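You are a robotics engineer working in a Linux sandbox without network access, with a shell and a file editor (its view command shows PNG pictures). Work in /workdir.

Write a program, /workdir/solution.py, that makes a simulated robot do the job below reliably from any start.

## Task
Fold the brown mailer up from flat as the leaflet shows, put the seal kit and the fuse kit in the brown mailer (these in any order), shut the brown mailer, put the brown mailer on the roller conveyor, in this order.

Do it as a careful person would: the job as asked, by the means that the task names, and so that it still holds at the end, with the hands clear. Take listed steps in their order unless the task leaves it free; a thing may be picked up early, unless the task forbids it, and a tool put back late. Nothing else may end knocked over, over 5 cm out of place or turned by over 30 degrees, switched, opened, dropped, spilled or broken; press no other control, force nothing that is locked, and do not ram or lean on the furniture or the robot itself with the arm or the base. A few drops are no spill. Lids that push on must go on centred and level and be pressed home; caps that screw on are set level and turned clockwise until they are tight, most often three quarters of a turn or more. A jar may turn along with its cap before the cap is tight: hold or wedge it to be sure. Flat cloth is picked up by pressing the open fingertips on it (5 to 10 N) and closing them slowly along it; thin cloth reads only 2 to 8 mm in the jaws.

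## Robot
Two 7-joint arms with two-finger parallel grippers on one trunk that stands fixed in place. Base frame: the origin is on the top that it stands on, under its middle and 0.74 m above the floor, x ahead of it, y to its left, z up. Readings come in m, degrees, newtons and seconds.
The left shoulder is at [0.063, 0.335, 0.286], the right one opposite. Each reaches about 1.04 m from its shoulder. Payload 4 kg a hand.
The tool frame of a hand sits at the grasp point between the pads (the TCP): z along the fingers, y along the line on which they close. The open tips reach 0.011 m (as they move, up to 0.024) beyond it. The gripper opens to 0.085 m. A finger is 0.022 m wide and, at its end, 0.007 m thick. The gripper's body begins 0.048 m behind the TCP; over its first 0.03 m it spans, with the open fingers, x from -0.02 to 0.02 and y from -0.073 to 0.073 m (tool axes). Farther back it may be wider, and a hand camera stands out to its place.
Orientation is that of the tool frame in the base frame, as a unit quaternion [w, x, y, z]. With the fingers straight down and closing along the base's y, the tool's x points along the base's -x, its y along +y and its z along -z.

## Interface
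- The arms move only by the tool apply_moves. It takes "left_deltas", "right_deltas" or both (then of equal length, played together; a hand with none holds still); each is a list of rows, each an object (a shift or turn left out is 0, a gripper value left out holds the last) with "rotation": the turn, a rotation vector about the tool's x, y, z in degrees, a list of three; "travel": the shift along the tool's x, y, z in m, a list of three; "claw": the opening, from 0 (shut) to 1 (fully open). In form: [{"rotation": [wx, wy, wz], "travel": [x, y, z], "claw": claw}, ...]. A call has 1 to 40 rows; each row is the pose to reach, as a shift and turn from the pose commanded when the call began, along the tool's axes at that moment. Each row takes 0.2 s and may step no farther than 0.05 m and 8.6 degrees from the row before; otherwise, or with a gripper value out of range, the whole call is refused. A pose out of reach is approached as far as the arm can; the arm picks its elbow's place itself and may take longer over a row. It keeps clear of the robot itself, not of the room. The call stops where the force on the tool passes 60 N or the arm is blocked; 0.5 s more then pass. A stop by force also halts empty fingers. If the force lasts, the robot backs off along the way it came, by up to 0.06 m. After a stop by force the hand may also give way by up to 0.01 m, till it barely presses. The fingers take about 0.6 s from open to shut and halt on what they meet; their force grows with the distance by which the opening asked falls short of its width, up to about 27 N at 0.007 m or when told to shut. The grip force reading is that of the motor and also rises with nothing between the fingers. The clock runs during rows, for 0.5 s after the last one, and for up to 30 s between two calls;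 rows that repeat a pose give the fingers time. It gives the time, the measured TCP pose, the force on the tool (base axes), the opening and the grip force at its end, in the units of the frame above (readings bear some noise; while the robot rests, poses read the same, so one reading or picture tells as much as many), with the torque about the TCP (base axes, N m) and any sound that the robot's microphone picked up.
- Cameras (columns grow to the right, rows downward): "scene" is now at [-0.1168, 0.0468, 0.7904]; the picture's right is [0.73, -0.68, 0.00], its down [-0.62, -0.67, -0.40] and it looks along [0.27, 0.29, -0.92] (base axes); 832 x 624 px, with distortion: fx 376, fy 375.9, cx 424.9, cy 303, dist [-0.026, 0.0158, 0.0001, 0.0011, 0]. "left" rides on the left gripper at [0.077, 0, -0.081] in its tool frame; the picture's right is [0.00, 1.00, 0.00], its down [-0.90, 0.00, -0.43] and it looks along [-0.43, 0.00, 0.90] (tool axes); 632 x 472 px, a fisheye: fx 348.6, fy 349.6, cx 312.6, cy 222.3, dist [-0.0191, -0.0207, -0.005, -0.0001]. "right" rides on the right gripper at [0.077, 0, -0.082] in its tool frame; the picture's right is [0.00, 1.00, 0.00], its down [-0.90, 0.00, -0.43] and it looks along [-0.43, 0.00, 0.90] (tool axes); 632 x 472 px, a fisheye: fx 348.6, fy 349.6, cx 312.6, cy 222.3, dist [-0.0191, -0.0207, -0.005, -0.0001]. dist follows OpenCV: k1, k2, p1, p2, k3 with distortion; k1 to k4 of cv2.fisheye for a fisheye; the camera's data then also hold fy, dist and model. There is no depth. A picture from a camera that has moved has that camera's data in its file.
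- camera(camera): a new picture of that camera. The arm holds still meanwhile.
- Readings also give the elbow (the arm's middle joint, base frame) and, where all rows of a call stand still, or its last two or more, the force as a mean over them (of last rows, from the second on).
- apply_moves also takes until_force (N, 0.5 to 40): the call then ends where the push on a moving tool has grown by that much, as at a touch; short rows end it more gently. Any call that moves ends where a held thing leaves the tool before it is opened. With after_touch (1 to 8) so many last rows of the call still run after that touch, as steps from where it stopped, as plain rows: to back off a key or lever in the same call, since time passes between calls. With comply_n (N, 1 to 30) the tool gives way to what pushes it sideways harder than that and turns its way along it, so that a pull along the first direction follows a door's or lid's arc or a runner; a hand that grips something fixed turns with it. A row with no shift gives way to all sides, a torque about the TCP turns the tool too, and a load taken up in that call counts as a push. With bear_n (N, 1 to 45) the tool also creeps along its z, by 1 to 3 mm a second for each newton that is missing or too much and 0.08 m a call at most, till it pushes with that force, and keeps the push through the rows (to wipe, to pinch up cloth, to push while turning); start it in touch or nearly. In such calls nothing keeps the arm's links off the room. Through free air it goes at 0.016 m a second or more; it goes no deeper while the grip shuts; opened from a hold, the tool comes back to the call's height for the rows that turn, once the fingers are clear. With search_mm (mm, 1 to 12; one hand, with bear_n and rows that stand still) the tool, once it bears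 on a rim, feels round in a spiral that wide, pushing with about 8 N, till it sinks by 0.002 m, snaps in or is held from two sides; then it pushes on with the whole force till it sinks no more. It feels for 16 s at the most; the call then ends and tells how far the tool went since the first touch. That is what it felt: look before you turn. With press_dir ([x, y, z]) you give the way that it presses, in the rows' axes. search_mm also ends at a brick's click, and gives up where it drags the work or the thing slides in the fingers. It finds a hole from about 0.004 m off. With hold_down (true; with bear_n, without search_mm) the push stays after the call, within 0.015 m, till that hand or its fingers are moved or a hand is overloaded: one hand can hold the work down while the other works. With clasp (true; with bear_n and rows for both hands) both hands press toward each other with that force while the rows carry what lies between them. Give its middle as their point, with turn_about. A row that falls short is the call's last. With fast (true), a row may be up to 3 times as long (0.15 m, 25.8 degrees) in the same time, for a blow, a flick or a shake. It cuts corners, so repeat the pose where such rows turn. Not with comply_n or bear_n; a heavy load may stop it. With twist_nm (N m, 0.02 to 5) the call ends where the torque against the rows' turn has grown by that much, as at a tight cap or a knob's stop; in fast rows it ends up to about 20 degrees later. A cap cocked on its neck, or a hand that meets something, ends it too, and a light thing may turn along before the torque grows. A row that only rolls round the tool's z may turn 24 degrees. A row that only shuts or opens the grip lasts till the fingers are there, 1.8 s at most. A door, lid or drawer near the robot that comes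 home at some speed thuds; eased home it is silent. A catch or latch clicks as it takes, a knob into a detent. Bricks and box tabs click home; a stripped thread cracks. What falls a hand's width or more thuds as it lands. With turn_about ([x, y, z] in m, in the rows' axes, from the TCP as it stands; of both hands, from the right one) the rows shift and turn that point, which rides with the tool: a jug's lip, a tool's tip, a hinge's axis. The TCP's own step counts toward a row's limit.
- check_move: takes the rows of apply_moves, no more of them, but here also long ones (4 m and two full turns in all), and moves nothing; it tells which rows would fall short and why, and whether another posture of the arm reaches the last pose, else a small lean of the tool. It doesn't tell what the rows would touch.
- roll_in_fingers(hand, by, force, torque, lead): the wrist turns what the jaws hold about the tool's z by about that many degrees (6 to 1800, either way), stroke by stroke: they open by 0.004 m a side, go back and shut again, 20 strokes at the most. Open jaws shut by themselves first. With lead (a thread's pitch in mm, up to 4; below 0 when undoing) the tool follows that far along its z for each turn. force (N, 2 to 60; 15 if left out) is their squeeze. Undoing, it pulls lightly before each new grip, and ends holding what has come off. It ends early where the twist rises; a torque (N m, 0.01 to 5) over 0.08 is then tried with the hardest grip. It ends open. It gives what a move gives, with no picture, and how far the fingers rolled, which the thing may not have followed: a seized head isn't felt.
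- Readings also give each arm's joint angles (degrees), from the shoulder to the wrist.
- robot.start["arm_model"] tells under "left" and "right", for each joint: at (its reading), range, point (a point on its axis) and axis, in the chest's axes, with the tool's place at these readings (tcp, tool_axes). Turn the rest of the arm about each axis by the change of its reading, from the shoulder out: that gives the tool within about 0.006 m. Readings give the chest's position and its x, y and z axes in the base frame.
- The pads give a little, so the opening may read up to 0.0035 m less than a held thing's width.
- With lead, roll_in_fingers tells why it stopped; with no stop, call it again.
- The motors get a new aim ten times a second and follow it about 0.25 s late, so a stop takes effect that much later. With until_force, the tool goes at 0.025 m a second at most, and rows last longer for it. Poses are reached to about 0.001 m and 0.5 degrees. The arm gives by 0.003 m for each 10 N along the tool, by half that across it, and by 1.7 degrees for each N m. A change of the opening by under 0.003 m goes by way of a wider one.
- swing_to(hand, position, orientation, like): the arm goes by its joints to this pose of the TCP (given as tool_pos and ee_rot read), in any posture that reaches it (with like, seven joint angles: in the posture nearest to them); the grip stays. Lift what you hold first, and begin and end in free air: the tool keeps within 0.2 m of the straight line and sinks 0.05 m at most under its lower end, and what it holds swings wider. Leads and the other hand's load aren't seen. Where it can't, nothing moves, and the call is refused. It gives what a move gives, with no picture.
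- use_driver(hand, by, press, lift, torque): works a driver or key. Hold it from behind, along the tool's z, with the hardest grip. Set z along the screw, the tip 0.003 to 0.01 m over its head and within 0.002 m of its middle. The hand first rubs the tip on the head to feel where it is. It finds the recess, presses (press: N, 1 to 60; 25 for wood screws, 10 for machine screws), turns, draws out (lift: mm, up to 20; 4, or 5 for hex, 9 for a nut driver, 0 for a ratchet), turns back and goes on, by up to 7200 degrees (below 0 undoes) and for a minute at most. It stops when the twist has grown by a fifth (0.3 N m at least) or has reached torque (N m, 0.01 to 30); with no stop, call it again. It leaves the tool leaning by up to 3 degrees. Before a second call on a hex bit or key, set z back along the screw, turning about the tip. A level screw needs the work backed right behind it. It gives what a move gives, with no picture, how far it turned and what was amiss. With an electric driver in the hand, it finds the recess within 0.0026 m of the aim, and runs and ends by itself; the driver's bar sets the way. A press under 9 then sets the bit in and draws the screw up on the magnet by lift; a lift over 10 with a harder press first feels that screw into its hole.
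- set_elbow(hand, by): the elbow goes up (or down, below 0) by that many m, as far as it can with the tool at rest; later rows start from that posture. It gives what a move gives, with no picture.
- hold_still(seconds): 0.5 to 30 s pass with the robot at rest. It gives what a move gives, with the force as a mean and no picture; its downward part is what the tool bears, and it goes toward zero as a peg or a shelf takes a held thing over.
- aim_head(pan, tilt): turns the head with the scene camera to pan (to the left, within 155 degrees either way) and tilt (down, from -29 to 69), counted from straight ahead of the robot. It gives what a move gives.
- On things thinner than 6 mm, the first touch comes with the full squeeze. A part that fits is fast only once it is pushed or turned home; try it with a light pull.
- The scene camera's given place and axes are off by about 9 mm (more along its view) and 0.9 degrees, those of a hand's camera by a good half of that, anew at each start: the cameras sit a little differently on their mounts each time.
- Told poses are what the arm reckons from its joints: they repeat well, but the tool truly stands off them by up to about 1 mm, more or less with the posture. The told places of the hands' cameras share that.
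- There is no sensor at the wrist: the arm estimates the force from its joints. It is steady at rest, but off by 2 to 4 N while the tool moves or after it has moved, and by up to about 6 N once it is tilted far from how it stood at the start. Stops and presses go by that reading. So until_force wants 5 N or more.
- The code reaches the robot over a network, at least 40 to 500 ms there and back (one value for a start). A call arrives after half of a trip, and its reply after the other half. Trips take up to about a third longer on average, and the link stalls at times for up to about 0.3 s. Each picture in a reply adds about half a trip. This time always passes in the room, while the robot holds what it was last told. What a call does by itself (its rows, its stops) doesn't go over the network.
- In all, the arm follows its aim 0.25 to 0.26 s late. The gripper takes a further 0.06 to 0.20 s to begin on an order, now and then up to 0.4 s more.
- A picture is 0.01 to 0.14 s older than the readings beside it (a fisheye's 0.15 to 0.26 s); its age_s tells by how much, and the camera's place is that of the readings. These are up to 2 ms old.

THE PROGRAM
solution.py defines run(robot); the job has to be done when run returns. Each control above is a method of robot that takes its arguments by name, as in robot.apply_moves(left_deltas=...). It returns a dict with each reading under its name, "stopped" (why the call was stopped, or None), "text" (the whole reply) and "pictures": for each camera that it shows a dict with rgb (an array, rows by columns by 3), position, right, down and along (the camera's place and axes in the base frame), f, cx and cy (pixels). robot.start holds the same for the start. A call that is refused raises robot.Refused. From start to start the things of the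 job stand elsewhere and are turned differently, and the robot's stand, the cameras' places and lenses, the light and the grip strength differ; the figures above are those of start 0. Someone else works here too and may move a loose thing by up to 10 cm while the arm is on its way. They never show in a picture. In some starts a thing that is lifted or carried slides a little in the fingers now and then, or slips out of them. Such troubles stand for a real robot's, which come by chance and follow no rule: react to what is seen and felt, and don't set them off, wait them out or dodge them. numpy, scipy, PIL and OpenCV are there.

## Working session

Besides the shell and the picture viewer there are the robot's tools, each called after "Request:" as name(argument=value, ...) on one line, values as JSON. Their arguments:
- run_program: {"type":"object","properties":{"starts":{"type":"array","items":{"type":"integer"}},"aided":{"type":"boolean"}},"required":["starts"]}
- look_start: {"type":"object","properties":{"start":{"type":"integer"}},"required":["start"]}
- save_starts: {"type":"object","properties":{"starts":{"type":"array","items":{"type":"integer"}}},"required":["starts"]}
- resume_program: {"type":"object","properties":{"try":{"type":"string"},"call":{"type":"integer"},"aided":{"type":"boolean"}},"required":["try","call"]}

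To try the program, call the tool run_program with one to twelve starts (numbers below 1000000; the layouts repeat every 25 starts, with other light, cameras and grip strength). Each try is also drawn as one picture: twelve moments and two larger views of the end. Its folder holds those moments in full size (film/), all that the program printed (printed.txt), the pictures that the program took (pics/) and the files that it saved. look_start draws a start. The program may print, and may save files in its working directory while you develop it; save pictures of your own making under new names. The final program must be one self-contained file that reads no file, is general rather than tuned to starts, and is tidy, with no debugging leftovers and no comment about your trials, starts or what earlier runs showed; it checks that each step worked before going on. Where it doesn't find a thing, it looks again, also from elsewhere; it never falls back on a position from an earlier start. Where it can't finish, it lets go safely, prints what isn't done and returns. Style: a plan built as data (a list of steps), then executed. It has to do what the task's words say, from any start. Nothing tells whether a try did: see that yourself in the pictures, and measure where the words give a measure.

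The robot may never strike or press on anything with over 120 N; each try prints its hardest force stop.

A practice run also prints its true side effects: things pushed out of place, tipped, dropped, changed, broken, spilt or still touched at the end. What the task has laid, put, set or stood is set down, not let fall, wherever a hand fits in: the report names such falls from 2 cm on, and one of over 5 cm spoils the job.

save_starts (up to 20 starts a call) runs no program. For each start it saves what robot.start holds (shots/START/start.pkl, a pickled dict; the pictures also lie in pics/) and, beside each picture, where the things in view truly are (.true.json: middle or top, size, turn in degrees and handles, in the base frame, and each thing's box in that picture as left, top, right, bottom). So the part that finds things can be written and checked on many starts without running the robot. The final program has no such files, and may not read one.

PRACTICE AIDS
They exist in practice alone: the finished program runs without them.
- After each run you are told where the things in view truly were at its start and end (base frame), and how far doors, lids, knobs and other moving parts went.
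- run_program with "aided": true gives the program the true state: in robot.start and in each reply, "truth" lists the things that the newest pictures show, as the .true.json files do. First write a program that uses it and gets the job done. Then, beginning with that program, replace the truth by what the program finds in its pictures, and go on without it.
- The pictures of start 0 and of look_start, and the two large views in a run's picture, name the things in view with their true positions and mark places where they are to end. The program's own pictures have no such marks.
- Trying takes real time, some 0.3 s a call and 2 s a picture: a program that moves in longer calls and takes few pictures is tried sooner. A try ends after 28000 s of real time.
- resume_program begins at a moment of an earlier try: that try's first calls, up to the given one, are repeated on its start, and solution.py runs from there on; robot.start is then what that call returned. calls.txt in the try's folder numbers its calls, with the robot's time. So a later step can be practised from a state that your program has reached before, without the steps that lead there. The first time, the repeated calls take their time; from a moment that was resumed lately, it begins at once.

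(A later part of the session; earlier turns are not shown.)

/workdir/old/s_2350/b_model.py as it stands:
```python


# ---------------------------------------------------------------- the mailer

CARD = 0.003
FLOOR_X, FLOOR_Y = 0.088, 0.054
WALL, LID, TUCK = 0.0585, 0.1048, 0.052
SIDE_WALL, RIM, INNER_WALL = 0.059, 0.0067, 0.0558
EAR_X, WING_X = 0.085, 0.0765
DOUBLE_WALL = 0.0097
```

```bash
cd /workdir; cat s/a_core.py
```

```text
"""Folds a mailer up from its flat blank, packs two kits in it, shuts it and sets it on the conveyor.

Lengths are in metres and angles in degrees. The mailer's frame has its origin under the middle of the
floor panel, x along its length and y toward the lid; `side` (+1 or -1) names the end at +x or -x.
"""
import itertools
from typing import Callable, NamedTuple

import cv2
import numpy as np
from scipy.optimize import least_squares
from scipy.spatial.transform import Rotation


class Trouble(Exception):
    """A step did not have its effect."""


def expect(condition, complaint):
    if not condition:
        raise Trouble(complaint)


# ---------------------------------------------------------------- geometry

X, Y, UP = np.eye(3)


def vec(*values):
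    return np.array(values, float)


def unit(v):
    return np.asarray(v, float) / np.linalg.norm(v)


def turn(axis, angle):
    return Rotation.from_rotvec(unit(axis) * np.radians(angle)).as_matrix()


def turn_between(a, b):
    """The rotation vector that takes the axes a to the axes b, in the axes a."""
    return np.degrees(Rotation.from_matrix(a.T @ b).as_rotvec())


def polar(angle, radius=1.0):
    return radius * vec(np.cos(np.radians(angle)), np.sin(np.radians(angle)))


def wrap(angle):
    return (angle + 180) % 360 - 180


def axes(fingers, camera):
    """Tool axes from the way the fingers point and the side that the camera is on."""
    z = unit(fingers)
    x = unit(camera - z * (camera @ z))
    return np.column_stack([x, np.cross(z, x), z])


class Frame(NamedTuple):
    """A place and heading on the table."""
    x: float
    y: float
    yaw: float

    @property
    def axes(self):
        return turn(UP, self.yaw)

    def point(self, *local):
        return vec(self.x, self.y, 0) + self.axes @ vec(*local)

    def way(self, *local):
        return self.axes @ vec(*local)

    def child(self, x, y, yaw=0.0):
        return Frame(*self.point(x, y, 0)[:2], self.yaw + yaw)

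    def toward(self, other, part):
        return Frame(*(vec(*self) + part * vec(other.x - self.x, other.y - self.y, wrap(other.yaw - self.yaw))))

    def near(self, other, distance, angle):
        return np.hypot(self.x - other.x, self.y - other.y) < distance and abs(wrap(self.yaw - other.yaw)) < angle

    def down(self, camera, lean_x=0.0, lean_y=0.0):
        """Tool axes with the fingers down, the camera toward `camera` and the wrist leaning toward x and y."""
        lean = Rotation.from_rotvec(np.radians([-lean_y, lean_x, 0])).as_matrix()
        return self.axes @ lean @ axes(-UP, camera)


# ---------------------------------------------------------------- the hands and arms

HANDS = ("left", "right")
OTHER = {"left": "right", "right": "left"}
SIGN = {"left": 1, "right": -1}
OPENING = 0.085
FINGER_HALF_WIDTH = 0.011
FINGER_THICKNESS = 0.007
UPPER_ARM, FOREARM, WRIST_TO_TCP = 0.4208, 0.3143, 0.3095
JOINT_LIMITS = vec(175, 126, 175, 145, 175, 117, 175)
SWING_HEIGHT = 0.30


class Pose(NamedTuple):
    p: np.ndarray
    axes: np.ndarray
    claw: float

    def shifted(self, shift):
        return self._replace(p=self.p + shift)

    def backed(self, distance):
        return self.shifted(-distance * self.axes[:, 2])

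    def opened(self, claw):
        return self._replace(claw=claw)

    @property
    def tip(self):
        return self.p + self.axes[:, 2] * finger_reach(self.claw)


def finger_reach(claw):
    """How far the fingertips stand beyond the TCP at this opening."""
    return np.sqrt(0.0575 ** 2 - (0.0426 * claw - 0.0056) ** 2) - 0.033


def tip_at(point, tool, claw, x=0.0, y=0.0):
    """The pose that brings the spot (x, y) of the plane through the fingertips to `point`."""
    return Pose(point - tool @ vec(x, y, finger_reach(claw)), tool, claw)


def shoulder(hand):
    return vec(0.06, 0.33 * SIGN[hand], 0.2857)


def posture(hand, pose):
    """Joint angles, elbow and wrist for a pose, with the elbow up; None where it is out of reach."""
    start, wrist, s = shoulder(hand), pose.p - pose.axes[:, 2] * WRIST_TO_TCP, SIGN[hand]
    span = np.linalg.norm(wrist - start)
    if not UPPER_ARM - FOREARM < span < UPPER_ARM + FOREARM:
        return None
    line = (wrist - start) / span
    along = (UPPER_ARM ** 2 - FOREARM ** 2 + span ** 2) / (2 * span)
    elbow = start + line * along + unit(UP - line * line[2]) * np.sqrt(UPPER_ARM ** 2 - along ** 2)
    link, angles = np.eye(3), []
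    for limb in (elbow - start, wrist - elbow, pose.axes[:, 2]):
        x, y, z = link.T @ unit(limb)
        ahead = 1 if angles or x * line[0] + y * line[1] >= 0 else -1
        angles += np.degrees([np.arctan2(ahead * y, ahead * x), ahead * np.arccos(np.clip(z, -1, 1))]).tolist()
        link = link @ turn(UP, angles[-2]) @ turn(Y, angles[-1])
    x, y, _ = link.T @ -pose.axes[:, 0]
    return vec(*angles, np.degrees(np.arctan2(y, x))) * vec(-s, 1, s, 1, s, 1, s), elbow, wrist


def arm_balls(hand, pose, elbow, wrist):
    """Balls (x, y, z, radius) that cover a hand and its arm."""
    jaw, knuckle = OPENING / 2 * pose.claw, 0.042 + 0.013 * pose.claw
    local = [(0, s * y, z, r) for s in (1, -1)
             for y, z, r in ((jaw + 0.004, 0.01, 0.012), (jaw + 0.015, -0.015, 0.016), (knuckle, -0.055, 0.021))]
    local += [(0, 0, -z, 0.043) for z in (0.09, 0.14, 0.2, 0.26)]
    local += [(0.083, 0, -0.093, 0.024), (-0.038, 0, -0.095, 0.02), (0.058, 0.018, -0.147, 0.034), (0.058, -0.018, -0.147, 0.034)]
    local = np.array(local)
    links = np.vstack([np.linspace(wrist, elbow, 6), np.linspace(elbow, shoulder(hand), 7)[1:5]])
    return np.vstack([np.column_stack([pose.p + local[:, :3] @ pose.axes.T, local[:, 3]]),
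                      np.column_stack([links, np.full(len(links), 0.047)])])


# Upright posts of the robot: x, y, radius, bottom, top.
POSTS = [(0, 0, 0.046, 0, 0.09), (-0.005, 0, 0.028, 0, 0.9), (0.04, 0, 0.028, 0.08, 0.1), (-0.07, 0, 0.032, 0, 0.03),
         (0.06, 0.33, 0.047, 0, 0.3), (0.06, -0.33, 0.047, 0, 0.3)]


def leeway(hand, pose):
    """The least room that a pose leaves to the robot's posts, to the table, and to the joints' ends (2 mm a degree)."""
    found = posture(hand, pose)
    if found is None:
        return -1.0
    angles, elbow, wrist = found
    x, y, z, radius = arm_balls(hand, pose, elbow, wrist).T
    rooms = [0.002 * np.min(JOINT_LIMITS - abs(angles)), 0.002 * (angles[3] - 15), np.min((z - radius)[6:])]
    for px, py, thick, bottom, top in POSTS:
        beside = np.hypot(x - px, y - py) - thick
        beyond = np.maximum(0, np.maximum(z - top, bottom - z))
        rooms.append(np.min(np.where(beyond > 0, np.hypot(np.maximum(beside, 0), beyond), beside) - radius))
    return min(rooms)


def path_leeway(hand, poses):
    """The least leeway along a path; none where a joint would have to wrap round."""
    least = min(leeway(hand, pose) for pose in poses)
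    if least > -1 and np.abs(np.diff([posture(hand, pose)[0] for pose in poses], axis=0)).max() > 150:
        return -0.5
    return least


class Arms:
    """Moves the hands through poses given in the base frame and keeps the latest readings."""

    def __init__(self, robot):
        self.robot, self.reading, self.sounds, self.aim, self.pressing = robot, dict(robot.start), "", {}, None
        for hand in HANDS:
            self.aim[hand] = self.measured(hand, min(1.0, self.width(hand) / OPENING))

    def note(self, reply):
        self.reading.update(reply)
        self.sounds += str(reply.get("heard") or "")
        return reply.get("stopped")

    def measured(self, hand, claw=None):
        w, x, y, z = self.reading[hand + "_ee_rot"]
        return Pose(vec(*self.reading[hand + "_tool_pos"]), Rotation.from_quat([x, y, z, w]).as_matrix(),
                    self.aim[hand].claw if claw is None else claw)

    def width(self, hand):
        return self.reading[hand + "_width"]

    def force(self, hand):
        return vec(*self.reading[hand + "_force"])

    def rows(self, hand, poses, step=0.03, twist=7.0):
        """The poses with as many between them as keep each row within `step` and `twist`."""
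        rows, last = [], self.aim[hand]
        for pose in poses:
            spin = turn_between(last.axes, pose.axes)
            count = max(1, int(np.ceil(max(np.linalg.norm(pose.p - last.p) / step, np.linalg.norm(spin) / twist))))
            rows += [Pose(last.p + t * (pose.p - last.p), last.axes @ Rotation.from_rotvec(np.radians(t * spin)).as_matrix(),
                          last.claw + t * (pose.claw - last.claw)) for t in np.arange(1, count + 1) / count]
            last = pose
        return rows

    def deltas(self, hand, rows):
        start = self.aim[hand]
        return [{"travel": (start.axes.T @ (row.p - start.p)).tolist(), "rotation": turn_between(start.axes, row.axes).tolist(),
                 "claw": float(np.clip(row.claw, 0, 1))} for row in rows]

    def play(self, paths, **options):
        """Runs rows for one hand or both; returns why they were stopped, if they were."""
        count = max(map(len, paths.values()))
        for first in range(0, count, 40):
            part = {hand: (rows + rows[-1:] * count)[first:min(count, first + 40)] for hand, rows in paths.items()}
            stopped = self.note(self.robot.apply_moves(**{hand + "_deltas": self.deltas(hand, rows) for hand, rows in part.items()}, **options))
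            for hand, rows in part.items():
                fell_short = np.linalg.norm(self.measured(hand).p - rows[-1].p) > 0.03
                self.aim[hand] = self.measured(hand, rows[-1].claw) if stopped or fell_short or "bear_n" in options else rows[-1]
            if stopped:
                return stopped
        return None

    def move(self, hand, *poses, step=0.03, twist=7.0, pause=0):
        """Goes through the poses, and on from there where a flap that slid off the fingers ended the call."""
        poses += poses[-1:] * pause
        for _ in range(4):
            rows = self.rows(hand, poses, step, twist)
            stopped = self.play({hand: rows})
            if not stopped:
                break
            expect("left the tool" in stopped, f"the {hand} hand was stopped: {stopped}")
            poses = tuple(rows[int(np.argmin([np.linalg.norm(row.p - self.aim[hand].p) for row in rows])):])
        expect(np.linalg.norm(self.aim[hand].p - poses[-1].p) < 0.005, f"the {hand} hand did not get where it was sent")

    def feel(self, hand, pose, force=6, step=0.002):
        """Moves slowly toward a pose; tells whether something was touched on the way."""
        return bool(self.play({hand: self.rows(hand, [pose], step)}, until_force=force))

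    def bear(self, hand, force):
        """Presses down with a hand and leaves it pressing."""
        pose, self.pressing = self.aim[hand], hand
        self.play({hand: [pose] * 5}, bear_n=force, hold_down=True, press_dir=(pose.axes.T @ -UP).tolist())

    def settle(self, hand):
        """Takes the measured pose for the commanded one and returns to the aim, so that no drift is left."""
        goal = self.aim[hand]
        self.move(hand, goal, goal)
        self.aim[hand] = self.measured(hand)
        self.move(hand, goal, goal)

    def wait(self, seconds):
        self.note(self.robot.hold_still(seconds=seconds))

    @staticmethod
    def overhead(hand, pose):
        """A pose above the given one, high enough to swing from and within the arm's reach."""
        pose = pose.shifted(UP * max(0, SWING_HEIGHT - pose.tip[2]))
        while np.linalg.norm((pose.p - shoulder(OTHER[hand]))[:2]) < 0.22:
            pose = pose.shifted(0.01 * unit(vec(1, SIGN[hand], 0)))
        while np.linalg.norm(pose.backed(WRIST_TO_TCP).p - shoulder(hand)) > UPPER_ARM + FOREARM - 0.02:
            pose = pose.shifted(0.01 * unit((shoulder(hand) - pose.p) * vec(1, 1, 0)))
        while posture(hand, pose)[0][5] > JOINT_LIMITS[5] - 2:
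            pose = pose._replace(axes=turn(np.cross(UP, pose.p - shoulder(hand)), -4) @ pose.axes)
        return pose

    def travel(self, hand, goal):
        """Goes up, over by the joints, which puts the elbow up again, and down to the goal."""
        start, end = self.overhead(hand, self.aim[hand]), self.overhead(hand, goal)
        self.move(hand, start.opened(goal.claw) if self.aim[hand].tip[2] > 0.2 else start, step=0.045)
        x, y, z, w = Rotation.from_matrix(end.axes).as_quat()
        like = np.clip(posture(hand, end)[0], 2 - JOINT_LIMITS, JOINT_LIMITS - 2)
        try:
            stopped = self.note(self.robot.swing_to(hand=hand, position=end.p.tolist(), orientation=[w, x, y, z], like=like.tolist()))
            self.aim[hand] = self.measured(hand)
            expect(not stopped, f"the {hand} arm was stopped: {stopped}")
        except self.robot.Refused:
            expect(path_leeway(hand, [self.aim[hand]] + self.rows(hand, [end])) > 0, f"the {hand} arm found no way")
        self.move(hand, end, goal, step=0.045)

    def rest(self, hand, heading=25):
        """Takes a hand out of the way, with its arm turned by `heading` to its own side."""
        out = Frame(*shoulder(hand)[:2], heading * SIGN[hand])
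        goal = Pose(out.point(0.34, 0, 0.34), out.down(X), self.aim[hand].claw)
        if np.linalg.norm(self.aim[hand].p - goal.p) > 0.02:
            self.travel(hand, goal)

    def let_go(self):
        """Takes the pressing hand off the work."""
        hand, self.pressing = self.pressing, None
        pose = self.measured(hand).shifted(0.015 * UP)
        self.move(hand, pose, pose)
        self.aim[hand] = self.measured(hand)
        self.move(hand, pose.backed(0.11))

    def release(self, hand):
        """Breaks off whatever a hand is doing: sets down what it carries, opens it a little and draws it back."""
        pose = self.aim[hand] = self.measured(hand)
        if self.width(hand) > pose.claw * OPENING + 0.03:
            self.feel(hand, pose.shifted(-pose.tip[2] * UP), 5)
        if pose.tip[2] < 0.25:
            loose = self.aim[hand].opened(min(1.0, (self.width(hand) + 0.01) / OPENING))
            self.play({hand: self.rows(hand, [loose] * 4 + [loose.backed(0.08)], step=0.015)})

    def withdraw(self, broken_off=False):
        """Takes both hands out of the way, the one that presses last."""
        free = [hand for hand in HANDS if hand != self.pressing]
        for hand in free if broken_off else ():
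            self.release(hand)
        for hand in sorted(free, key=lambda hand: -self.aim[hand].p[2]):
            self.rest(hand)
        if holder := self.pressing:
            self.let_go()
            self.rest(holder)
```

```bash
cd /workdir; cat s/b_model.py s/b_vision.py
```

```text
# ---------------------------------------------------------------- the shapes of the things

CARD = 0.003
FLOOR_X, FLOOR_Y = 0.088, 0.054
WALL, LID, TUCK = 0.0585, 0.1048, 0.052
SIDE_WALL, RIM, INNER_WALL = 0.059, 0.0067, 0.0558
EAR_X, WING_X = 0.085, 0.0765
DOUBLE_WALL = 0.0097


def rectangle(x, y):
    return [(x, y), (-x, y), (-x, -y), (x, -y)]


class Sheet(NamedTuple):
    """Points round the middle plane of a flat piece, the way out of it at each, and half its thickness as a vector."""
    points: np.ndarray
    outward: np.ndarray
    half: np.ndarray

    @staticmethod
    def within(corners, thickness):
        corners = np.array([(x, y, thickness / 2) for x, y in corners])
        points, outward = [], []
        for a, b in zip(corners, np.roll(corners, -1, axis=0)):
            count, out = int(np.linalg.norm(b - a) / 0.006) + 1, unit(np.cross(b - a, UP))
            points += [a + (b - a) * (k + 0.5) / count for k in range(count)]
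            outward += [out * np.sign(out @ (a - corners.mean(axis=0)))] * count
        return Sheet(np.array(points), np.array(outward), np.tile(UP * thickness / 2, (len(points), 1)))

    def moved(self, spin, shift):
        return Sheet(self.points @ spin.T + shift, self.outward @ spin.T, self.half @ spin.T)


def placed(sheets, frame):
    """All the sheets as one, set down at a frame."""
    return Sheet(*map(np.vstack, zip(*sheets))).moved(frame.axes, frame.point(0, 0, 0))


def blank_panels():
    """For each panel of the flat blank: the one it hangs on, a point of its crease, the way from there, and its sheet."""
    def panel(parent, crease, way, corners):
        return parent, vec(*crease, CARD / 2), way, Sheet.within(corners, CARD)

    def across(*half):
        return [*half, *((-x, y) for x, y in half[::-1])]

    lid_y, tuck_y, rim_x = FLOOR_Y + WALL, FLOOR_Y + WALL + LID, FLOOR_X + SIDE_WALL
    ear = ((EAR_X, 0.0565), (0.134, 0.0565), (0.134, 0.092), (0.1245, 0.101), (0.106, 0.1092), (EAR_X, 0.1098))
    wing = ((WING_X, 0.115), (0.09, 0.118), (0.105, 0.13), (0.118, 0.145), (0.1263, 0.161), (0.1263, 0.191), (WING_X, 0.2116))
    panels = {
        "floor": panel(None, (0, 0), Y, rectangle(FLOOR_X, FLOOR_Y)),
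        "front": panel("floor", (0, -FLOOR_Y), -Y, across((EAR_X, -FLOOR_Y), (EAR_X, -lid_y))),
        "back": panel("floor", (0, FLOOR_Y), Y, across((EAR_X, FLOOR_Y), (EAR_X, lid_y))),
        "lid": panel("back", (0, lid_y), Y, across((WING_X, lid_y), (WING_X, tuck_y))),
        "tuck": panel("lid", (0, tuck_y), Y, across((0.0718, tuck_y), (0.0718, 0.25), (0.0664, 0.263), (0.052, tuck_y + TUCK)))}
    for side in (1, -1):
        panels["wing", side] = panel("lid", (side * WING_X, 0), side * X, [(side * x, y) for x, y in wing])
        for wall, name in ((-1, "front"), (1, "back")):
            panels[name + " ear", side] = panel(name, (side * EAR_X, 0), side * X, [(side * x, wall * y) for x, y in ear])
        for name, parent, near, length, half in (("outer", "floor", FLOOR_X, SIDE_WALL, 0.055), ("rim", ("outer", side), rim_x, RIM, 0.051),
                                                 ("inner", ("rim", side), rim_x + RIM, INNER_WALL + 0.0005, 0.0497)):
            corners = [(side * x, y) for x, y in ((near, -half), (near + length, -half), (near + length, half), (near, half))]
            panels[name, side] = panel(parent, (side * near, 0), side * X, corners)
    return panels


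PANELS = blank_panels()


def mailer_sheets(folds):
    """The mailer's panels in its own frame, with each crease folded by its angle in `folds`."""
    moves = {None: (np.eye(3), np.zeros(3))}
    for name, (parent, crease, way, _) in PANELS.items():
        (spin, shift), fold = moves[parent], turn(np.cross(way, UP), folds.get(name, 0))
        moves[name] = spin @ fold, shift + spin @ (crease - fold @ crease)
    return [sheet.moved(*moves[name]) for name, (*_, sheet) in PANELS.items()]


class Colour(NamedTuple):
    """A range of hues, the least saturation, and the least brightness of a face that is turned up."""
    hue: float
    spread: float
    saturation: float
    brightness: float


class Kit(NamedTuple):
    name: str
    length: float
    width: float
    colour: Colour

    def sheets(self):
        return [Sheet.within(rectangle(self.length / 2, self.width / 2), KIT_HEIGHT)]


BROWN = Colour(36, 17, 0.17, 0)
KIT_HEIGHT = 0.017
FUSE_KIT = Kit("fuse kit", 0.08, 0.046, Colour(4, 14, 0.35, 0.7))
SEAL_KIT = Kit("seal kit", 0.095, 0.052, Colour(215, 22, 0.33, 0.7))


# ---------------------------------------------------------------- pictures

CELL = 0.004
GRID = np.stack(np.meshgrid(np.arange(-0.4, 0.8, CELL), np.arange(-0.9, 0.9, CELL), 0.0, indexing="ij"), axis=-1)[:, :, 0]


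def sample(image, pixels):
    pixels = pixels.astype(np.float32)
    return cv2.remap(image, pixels[..., 0], pixels[..., 1], cv2.INTER_LINEAR)


def paint(size, sheets, pixels):
    """A mask of the sheets, whose points lie at these pixels."""
    mask = np.zeros(size, np.uint8)
    for loop in np.split(pixels, np.cumsum([len(sheet.points) for sheet in sheets])[:-1]):
        cv2.fillPoly(mask, [np.int32(np.clip(loop, -2000, 2000) * 8)], 1, shift=3)
    return mask


class View:
    """A picture, balanced so that the table is grey. `mount` is the camera's error: a shift and a turn in its own axes."""

    def __init__(self, camera, picture, grey, mount):
        self.camera, self.picture, self.mount, self.eye = camera, picture, mount, vec(*picture["position"])
        self.rgb = cv2.GaussianBlur(np.float32(picture["rgb"] / grey), (0, 0), 0.6)
        self.hue, self.saturation, self.value = cv2.split(cv2.cvtColor(self.rgb, cv2.COLOR_RGB2HSV))
        self.clutter = np.zeros_like(self.value)

    def mask(self, colour):
        return np.float32((abs(wrap(self.hue - colour.hue)) < colour.spread) & (self.saturation > colour.saturation) & (self.value > 0.12))

    def project(self, points):
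        told = self.picture
        local = (points - self.eye) @ np.column_stack([told["right"], told["down"], told["along"]])
        x, y, z = np.moveaxis((local - self.mount[:3]) @ Rotation.from_rotvec(self.mount[3:]).as_matrix(), -1, 0)
        if told["model"] == "fisheye":
            radius = np.hypot(x, y) + 1e-9
            angle = np.minimum(np.arctan2(radius, z), 1.4)
            scale = angle * np.polyval([*told["dist"][::-1], 1], angle ** 2) / radius
            u, v = x * scale, y * scale
        else:
            k1, k2, p1, p2, k3 = told["dist"]
            a, b = x / np.maximum(z, 0.01), y / np.maximum(z, 0.01)
            square = np.minimum(a * a + b * b, 4)
            scale = np.polyval([k3, k2, k1, 1], square)
            u, v = a * scale + 2 * p1 * a * b + p2 * (square + 2 * a * a), b * scale + 2 * p2 * a * b + p1 * (square + 2 * b * b)
        return np.stack([told["f"] * u + told["cx"], told["fy"] * v + told["cy"]], axis=-1)

    def from_above(self, image, height=0.0):
        """The image laid flat on the grid."""
        return sample(image, self.project(GRID + height * UP))

    def covered(self, sheets, frame):
        shape = placed(sheets, frame)
        return np.maximum(*(paint(self.value.shape, sheets, self.project(shape.points + face * shape.half)) for face in (1, -1)))

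    def outline(self, sheets, frame, margin=5):
        """The points of a shape that have `margin` free pixels beyond them: their numbers, faces, pixels and normals."""
        shape = placed(sheets, frame)
        middle = self.project(shape.points)
        along, out, face = (self.project(shape.points + 1e-3 * way) - middle
                            for way in (np.cross(shape.half, shape.outward), shape.outward, shape.half))
        normals = along[:, ::-1] * (1, -1) / (np.linalg.norm(along, axis=1, keepdims=True) + 1e-12)
        normals *= np.sign(np.sum(normals * out, axis=1, keepdims=True))
        faces = np.sign(np.sum(normals * face, axis=1, keepdims=True))
        pixels = self.project(shape.points + faces * shape.half)
        taken = sample(self.covered(sheets, frame) + self.clutter, pixels[:, None] + normals[:, None] * np.linspace(2, margin, 4)[:, None])
        framed = np.all((pixels > margin) & (pixels < np.subtract(self.value.shape[::-1], margin)), axis=1)
        numbers = np.flatnonzero(framed & (taken.max(axis=1) < 0.5))
        return numbers, faces[numbers], pixels[numbers], normals[numbers]

    def matches(self, sheets, frame, colour, reach):
        """The outline's points that have an edge of the colour within `reach` pixels: numbers, faces, edges and normals."""
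        numbers, faces, pixels, normals = self.outline(sheets, frame)
        if not len(numbers):
            return numbers, faces, pixels, normals
        steps = np.arange(-reach - 3, reach + 3.1, 0.5)
        inside = sample(self.mask(colour), pixels[:, None] + normals[:, None] * steps[:, None])
        drop = np.lib.stride_tricks.sliding_window_view(inside, 13, axis=1) @ (np.sign(np.arange(6, -7, -1)) / 6)
        best = np.argmax(drop - 0.3 * abs(steps[6:-6]) / reach, axis=1)
        edges = pixels + normals * steps[6:-6][best, None]
        pure = cv2.cvtColor(np.float32([[[colour.hue, 1, 1]]]), cv2.COLOR_HSV2RGB)[0, 0]
        for _ in range(2):
            tint = sample(self.rgb, edges[:, None] + normals[:, None] * np.linspace(-2.5, 2.5, 11)[:, None]) @ (pure - pure.mean())
            part = np.clip((tint - tint[:, -1:]) / np.maximum(tint[:, :1] - tint[:, -1:], 1e-6), 0, 1)
            edges = edges + normals * (part.sum(axis=1, keepdims=True) - 5.5) / 2
        found = drop[np.arange(len(best)), best] > 0.6
        return numbers[found], faces[found], edges[found], normals[found]

    def agreement(self, sheets, frame, colour):
        """How many points of the outline lie on the colour's edge, and how many amid the colour; the rest are hidden."""
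        slack = max(2.5, 0.005 * self.picture["f"] / np.linalg.norm(self.eye - frame.point(0, 0, 0.03)))
        _, _, pixels, normals = self.outline(sheets, frame, 2 * slack)
        if not len(pixels):
            return 0, 0
        inner, outer = sample(self.mask(colour), pixels[:, None] + normals[:, None] * vec(-slack, slack)[:, None]).T > 0.5
        return np.sum(inner & ~outer), np.sum(outer)

    def search(self, sheets, colour, near, yaws, distance):
        """The frame within `distance` of `near` at which a shape best covers a patch of its colour."""
        seen, found = self.from_above(self.mask(colour) * (self.value > colour.brightness) * (1 - self.clutter)), []
        too_far = np.hypot(GRID[..., 0] - near.x, GRID[..., 1] - near.y) > distance
        for yaw in yaws:
            rays = placed(sheets, near._replace(yaw=yaw)).points - self.eye
            cells = ((self.eye - rays * self.eye[2] / rays[:, 2:])[:, :2] - (near.x, near.y)) / CELL
            centre = int(abs(cells).max()) + 5
            stamp = paint((2 * centre + 1,) * 2, sheets, cells[:, ::-1] + centre)
            ring = cv2.dilate(stamp, np.ones((9, 9))) - cv2.dilate(stamp, np.ones((3, 3)))
            score = cv2.filter2D(seen, -1, stamp / stamp.sum() - 1.5 * ring / ring.sum(), borderType=cv2.BORDER_CONSTANT) - 9 * too_far
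            cell = np.unravel_index(score.argmax(), score.shape)
            found.append((score[cell], Frame(*GRID[cell][:2], yaw)))
        return max(found)[1]

    def rollers(self):
        """How much of a conveyor's top is seen striped like its rollers, at best, and the middle of that top."""
        level, wave = self.from_above(self.value, ROLLER_TOP - 0.008), np.exp(2j * np.pi * GRID[..., 0] / ROLLER_PITCH)
        mean, real, imaginary = (cv2.GaussianBlur(part, (0, 0), 1, sigmaY=7) for part in (level, level * wave.real, level * wave.imag))
        framed = cv2.erode(self.from_above(np.ones_like(self.value), ROLLER_TOP - 0.008), np.ones((15, 1)))
        striped, stamp = framed * (np.hypot(real, imaginary) > 0.09 * mean + 0.02), np.pad(np.ones((107, 47)), 8)
        score = cv2.filter2D(striped, -1, stamp / stamp.sum() - 0.3 * (1 - stamp) / (1 - stamp).sum(), borderType=cv2.BORDER_CONSTANT)
        return score.max(), Frame(*GRID[score > score.max() - 0.02].mean(axis=0))


def fit(model, colour, values, spreads, reaches=(10, 5, 3)):
    """Adjusts `values`, each held loosely within its spread, till the model's outlines lie on the colour's edges.

    `model` turns the values into a list of views, each with the sheets and the frame that it should show.
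    """
    prior, offsets = vec(*values), np.zeros(len(values))
    for reach in reaches:
        matches = [view.matches(sheets, frame, colour, reach) for view, sheets, frame in model(prior + offsets * spreads)]

        def misses(trial):
            gaps = []
            for (view, sheets, frame), (numbers, faces, edges, normals) in zip(model(prior + trial * spreads), matches):
                shape = placed(sheets, frame)
                gaps.append(np.sum((view.project(shape.points[numbers] + faces * shape.half[numbers]) - edges) * normals, axis=1))
            gaps, width = np.concatenate(gaps), reach / 4
            return np.concatenate([np.sign(gaps) * width * np.sqrt(np.log1p((gaps / width) ** 2)), trial])

        offsets = least_squares(misses, offsets, max_nfev=12, xtol=1e-4, ftol=1e-4).x
    return prior + offsets * spreads


# ---------------------------------------------------------------- looking

CAMERAS = ("scene", *HANDS)
WORKPLACE = Frame(0.2, 0, 0)
ROLLER_PITCH, ROLLER_TOP = 0.031, 0.05


def lookouts(hand, target):
    """The poses, at various turns of the wrist, from which a hand's camera sees the spot from above."""
    def pose(yaw, lean):
        tool = Frame(0, 0, yaw).down(X, lean)
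        sight = tool @ vec(-0.2, 0, 1)
        return Pose(target + sight * 0.39 / sight[2] - tool @ vec(0.077, 0, -0.081), tool, 0.0)

    turns = ([p for p in (pose(yaw, lean) for lean in (0, 10, -10, 20, -20)) if leeway(hand, p) > 0.03] for yaw in range(0, 360, 15))
    return [poses[0] for poses in turns if poses]


class Eyes:
    """Finds things in the pictures, and keeps the cameras' mounts and what was last seen of the mailer."""

    def __init__(self, robot, arms):
        self.robot, self.arms = robot, arms
        pictures = {camera: robot.start["pictures"][camera]["rgb"] for camera in CAMERAS}
        self.greys = {camera: np.median(rgb[rgb.min(axis=2) > 60], axis=0) for camera, rgb in pictures.items()}
        self.mounts = {camera: np.zeros(6) for camera in CAMERAS}
        self.box, self.folds, self.kits, self.clutter, self.sittings = None, {}, {}, None, []

    def view(self, camera):
        view = View(camera, self.robot.camera(camera=camera)["pictures"][camera], self.greys[camera], self.mounts[camera])
        if camera == "scene" and self.clutter is not None:
            view.clutter = self.clutter
        return view

    def views_from(self, hand, poses):
        views = []
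        self.arms.rest(OTHER[hand])
        for pose in poses:
            self.arms.travel(hand, pose)
            self.arms.wait(0.5)
            views.append(self.view(hand))
        self.arms.rest(hand)
        return views

    def look_round(self):
        """The head's view and, for as long as more are asked for, the hands' views of one part of the table after another."""
        yield self.view("scene")
        for hand, x, y in (("left", 0.2, -0.15), ("right", 0.2, 0.15), ("left", 0.45, 0.2), ("right", 0.3, -0.35)):
            yield from self.views_from(hand, lookouts(hand, vec(x, y, 0))[:1])

    def likeliest_fold(self, views, box, folds, crease):
        """The angle of a crease that best explains where there is card; the given one if the views don't tell."""
        evidence = [(1 - view.clutter) * np.where(view.mask(BROWN), 1, -1.0 * (view.value > 0.5)) for view in views]

        def merit(angle):
            sheets = mailer_sheets({**folds, crease: angle})
            return sum(np.sum(seen[view.covered(sheets, box) > 0]) for view, seen in zip(views, evidence)) - abs(angle - folds[crease])

        return max([folds[crease], *range(-50, 121, 10)], key=merit)

    def measure_mailer(self, view, box, expected):
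        """The mailer's frame and folds, from a rough frame; the creases in `expected` are measured afresh."""
        folds = {**self.folds, **expected}
        sheets = mailer_sheets(folds)
        box = Frame(*fit(lambda v: [(view, sheets, Frame(*v))], BROWN, box, vec(0.02, 0.02, 8), (10, 5)))
        views = [view, *map(self.view, HANDS)] if expected else []
        for crease in expected:
            folds[crease] = self.likeliest_fold(views, box, folds, crease)
        values = fit(lambda v: [(view, mailer_sheets(dict(zip(folds, v[3:]))), Frame(*v[:3]))], BROWN, [*box, *folds.values()],
                     vec(0.02, 0.02, 8, *(1.5 if crease in expected or crease == "lid" else 0.5 for crease in folds)), (6, 3))
        return Frame(*values[:3]), dict(zip(folds, values[3:]))

    def find_mailer(self, expected=()):
        """Looks for the mailer round its last place, then all over the table."""
        expected = dict(expected)
        sheets, regions = mailer_sheets({**self.folds, **expected}), [(WORKPLACE, range(0, 360, 6), 0.6)]
        if self.box:
            regions.insert(0, (self.box, self.box.yaw + np.arange(-20, 21, 4), 0.13))
        for view in self.look_round():
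            for region in regions:
                box, folds = self.measure_mailer(view, view.search(sheets, BROWN, *region), expected)
                on_edge, amid = view.agreement(mailer_sheets(folds), box, BROWN)
                if on_edge > 70 and amid < (0.3 if self.sittings else 0.8) * on_edge:
                    self.box, self.folds = box, folds
                    return box
        raise Trouble("the mailer is not to be seen")

    def confirm(self, hand):
        """Makes sure, with a hand over the mailer, that nobody has moved it since it was last seen."""
        sheets = mailer_sheets(self.folds)
        on_edge, amid = np.sum([self.view(camera).agreement(sheets, self.box, BROWN) for camera in ("scene", hand)], axis=0)
        expect(amid < 0.3 * on_edge, "the mailer is not where it was")

    def calibrate(self, count):
        """Finds how the cameras sit, from `count` views of the mailer by each hand, and all such views taken before."""
        box, views = self.find_mailer(), []
        for hand in HANDS:
            choices = itertools.combinations(lookouts(hand, box.point(0, 0.03, 0)), count)
            views += self.views_from(hand, max(choices, default=[], key=lambda poses: (
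                np.linalg.norm(turn_between(poses[0].axes, poses[-1].axes)), sum(SIGN[hand] * pose.axes[1, 0] for pose in poses))))
        views.append(self.view("scene"))
        expect(self.find_mailer().near(box, 0.003, 1), "the mailer moved while it was being measured")
        sittings = self.sittings + [(views, mailer_sheets(self.folds), box)]

        def model(values):
            self.mounts = dict(zip(CAMERAS, values[:18].reshape(3, 6)))
            for view in itertools.chain(*(views for views, _, _ in sittings)):
                view.mount = self.mounts[view.camera]
            return [(view, sheets, Frame(*place)) for (views, sheets, _), place in zip(sittings, values[18:].reshape(-1, 3)) for view in views]

        values = fit(model, BROWN, np.concatenate([*self.mounts.values(), *(box for _, _, box in sittings)]),
                     np.concatenate([np.tile(np.repeat([0.006, 0.012], 3), 3), np.tile([0.03, 0.03, 3], len(sittings))]), (24, 12, 5, 3, 3))
        for view, sheets, place in model(values):
            on_edge, amid = view.agreement(sheets, place, BROWN)
            expect(amid < 0.2 * on_edge, "the cameras do not agree on the mailer")
        self.sittings = [(views, sheets, Frame(*place)) for (views, sheets, _), place in zip(sittings, values[18:].reshape(-1, 3))]
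        self.find_mailer()

    def note_clutter(self):
        """Marks whatever else is brown in the head's view, so that it is not taken for the mailer."""
        view = self.view("scene")
        mailer = cv2.dilate(view.covered(mailer_sheets(self.folds), self.box), np.ones((15, 15)))
        self.clutter = cv2.dilate(cv2.morphologyEx(view.mask(BROWN) * (1 - mailer), cv2.MORPH_OPEN, np.ones((5, 5))), np.ones((5, 5)))

    def leaflet_ahead(self):
        """Whether the leaflet's brown drawings stand in front of the robot."""
        x, y = GRID[..., 0], GRID[..., 1]
        return self.view("scene").from_above(self.clutter)[(abs(x - 0.55) < 0.15) & (abs(y + 0.2) < 0.2)].mean() > 0.08

    @staticmethod
    def kit_in(view, kit, near, distance):
        """The frame of a kit that lies on the table within `distance` of `near`; None if the view shows none."""
        sheets = kit.sheets()
        rough = view.search(sheets, kit.colour, near, range(0, 180, 10), distance)
        place = Frame(*fit(lambda v: [(view, sheets, Frame(*v))], kit.colour, rough, vec(0.02, 0.02, 10), (12, 5, 3)))
        on_edge, amid = view.agreement(sheets, place, kit.colour)
        return place if on_edge > 22 and amid < 0.2 * on_edge else None

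    def place_of(self, kit):
        """Where a kit was last seen; it is looked for if it has been handled since."""
        if kit not in self.kits:
            place = next(filter(None, (self.kit_in(view, kit, WORKPLACE, 0.65) for view in self.look_round())), None)
            expect(place, f"the {kit.name} is not to be seen")
            self.kits[kit] = place
        return self.kits[kit]

    def is_packed(self, kit):
        """Whether the head sees a good part of a kit through the top of the open mailer."""
        view = self.view("scene")
        opening = view.covered([Sheet.within(rectangle(0.078, 0.052), 0).moved(np.eye(3), WALL * UP)], self.box)
        return np.sum(view.mask(kit.colour) * opening) > 0.15 * view.covered(kit.sheets(), self.box).sum()

    def find_conveyor(self):
        """Finds the rollers roughly from the head, then exactly from a hand above them."""
        rough = next((place for score, place in (view.rollers() for view in self.look_round()) if score > 0.3), None)
        expect(rough, "the conveyor is not to be seen")
        hand = max(HANDS, key=lambda hand: SIGN[hand] * rough.y)
        for pose in sorted(lookouts(hand, rough.point(0.05, 0, ROLLER_TOP)), key=lambda pose: -SIGN[hand] * pose.axes[1, 0])[:9:3]:
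            score, place = self.views_from(hand, [pose])[0].rollers()
            if score > 0.7:
                return place
        raise Trouble("the conveyor is not to be seen as a whole")

    def is_on_conveyor(self, place):
        """Whether the mailer's lid is seen over this place on the rollers."""
        top = [Sheet.within(rectangle(WING_X, FLOOR_Y), 0).moved(np.eye(3), (ROLLER_TOP + WALL) * UP)]
        return any(np.sum(view.mask(BROWN) * view.covered(top, place)) > 0.6 * max(500, view.covered(top, place).sum())
                   for view in map(self.view, CAMERAS))
```

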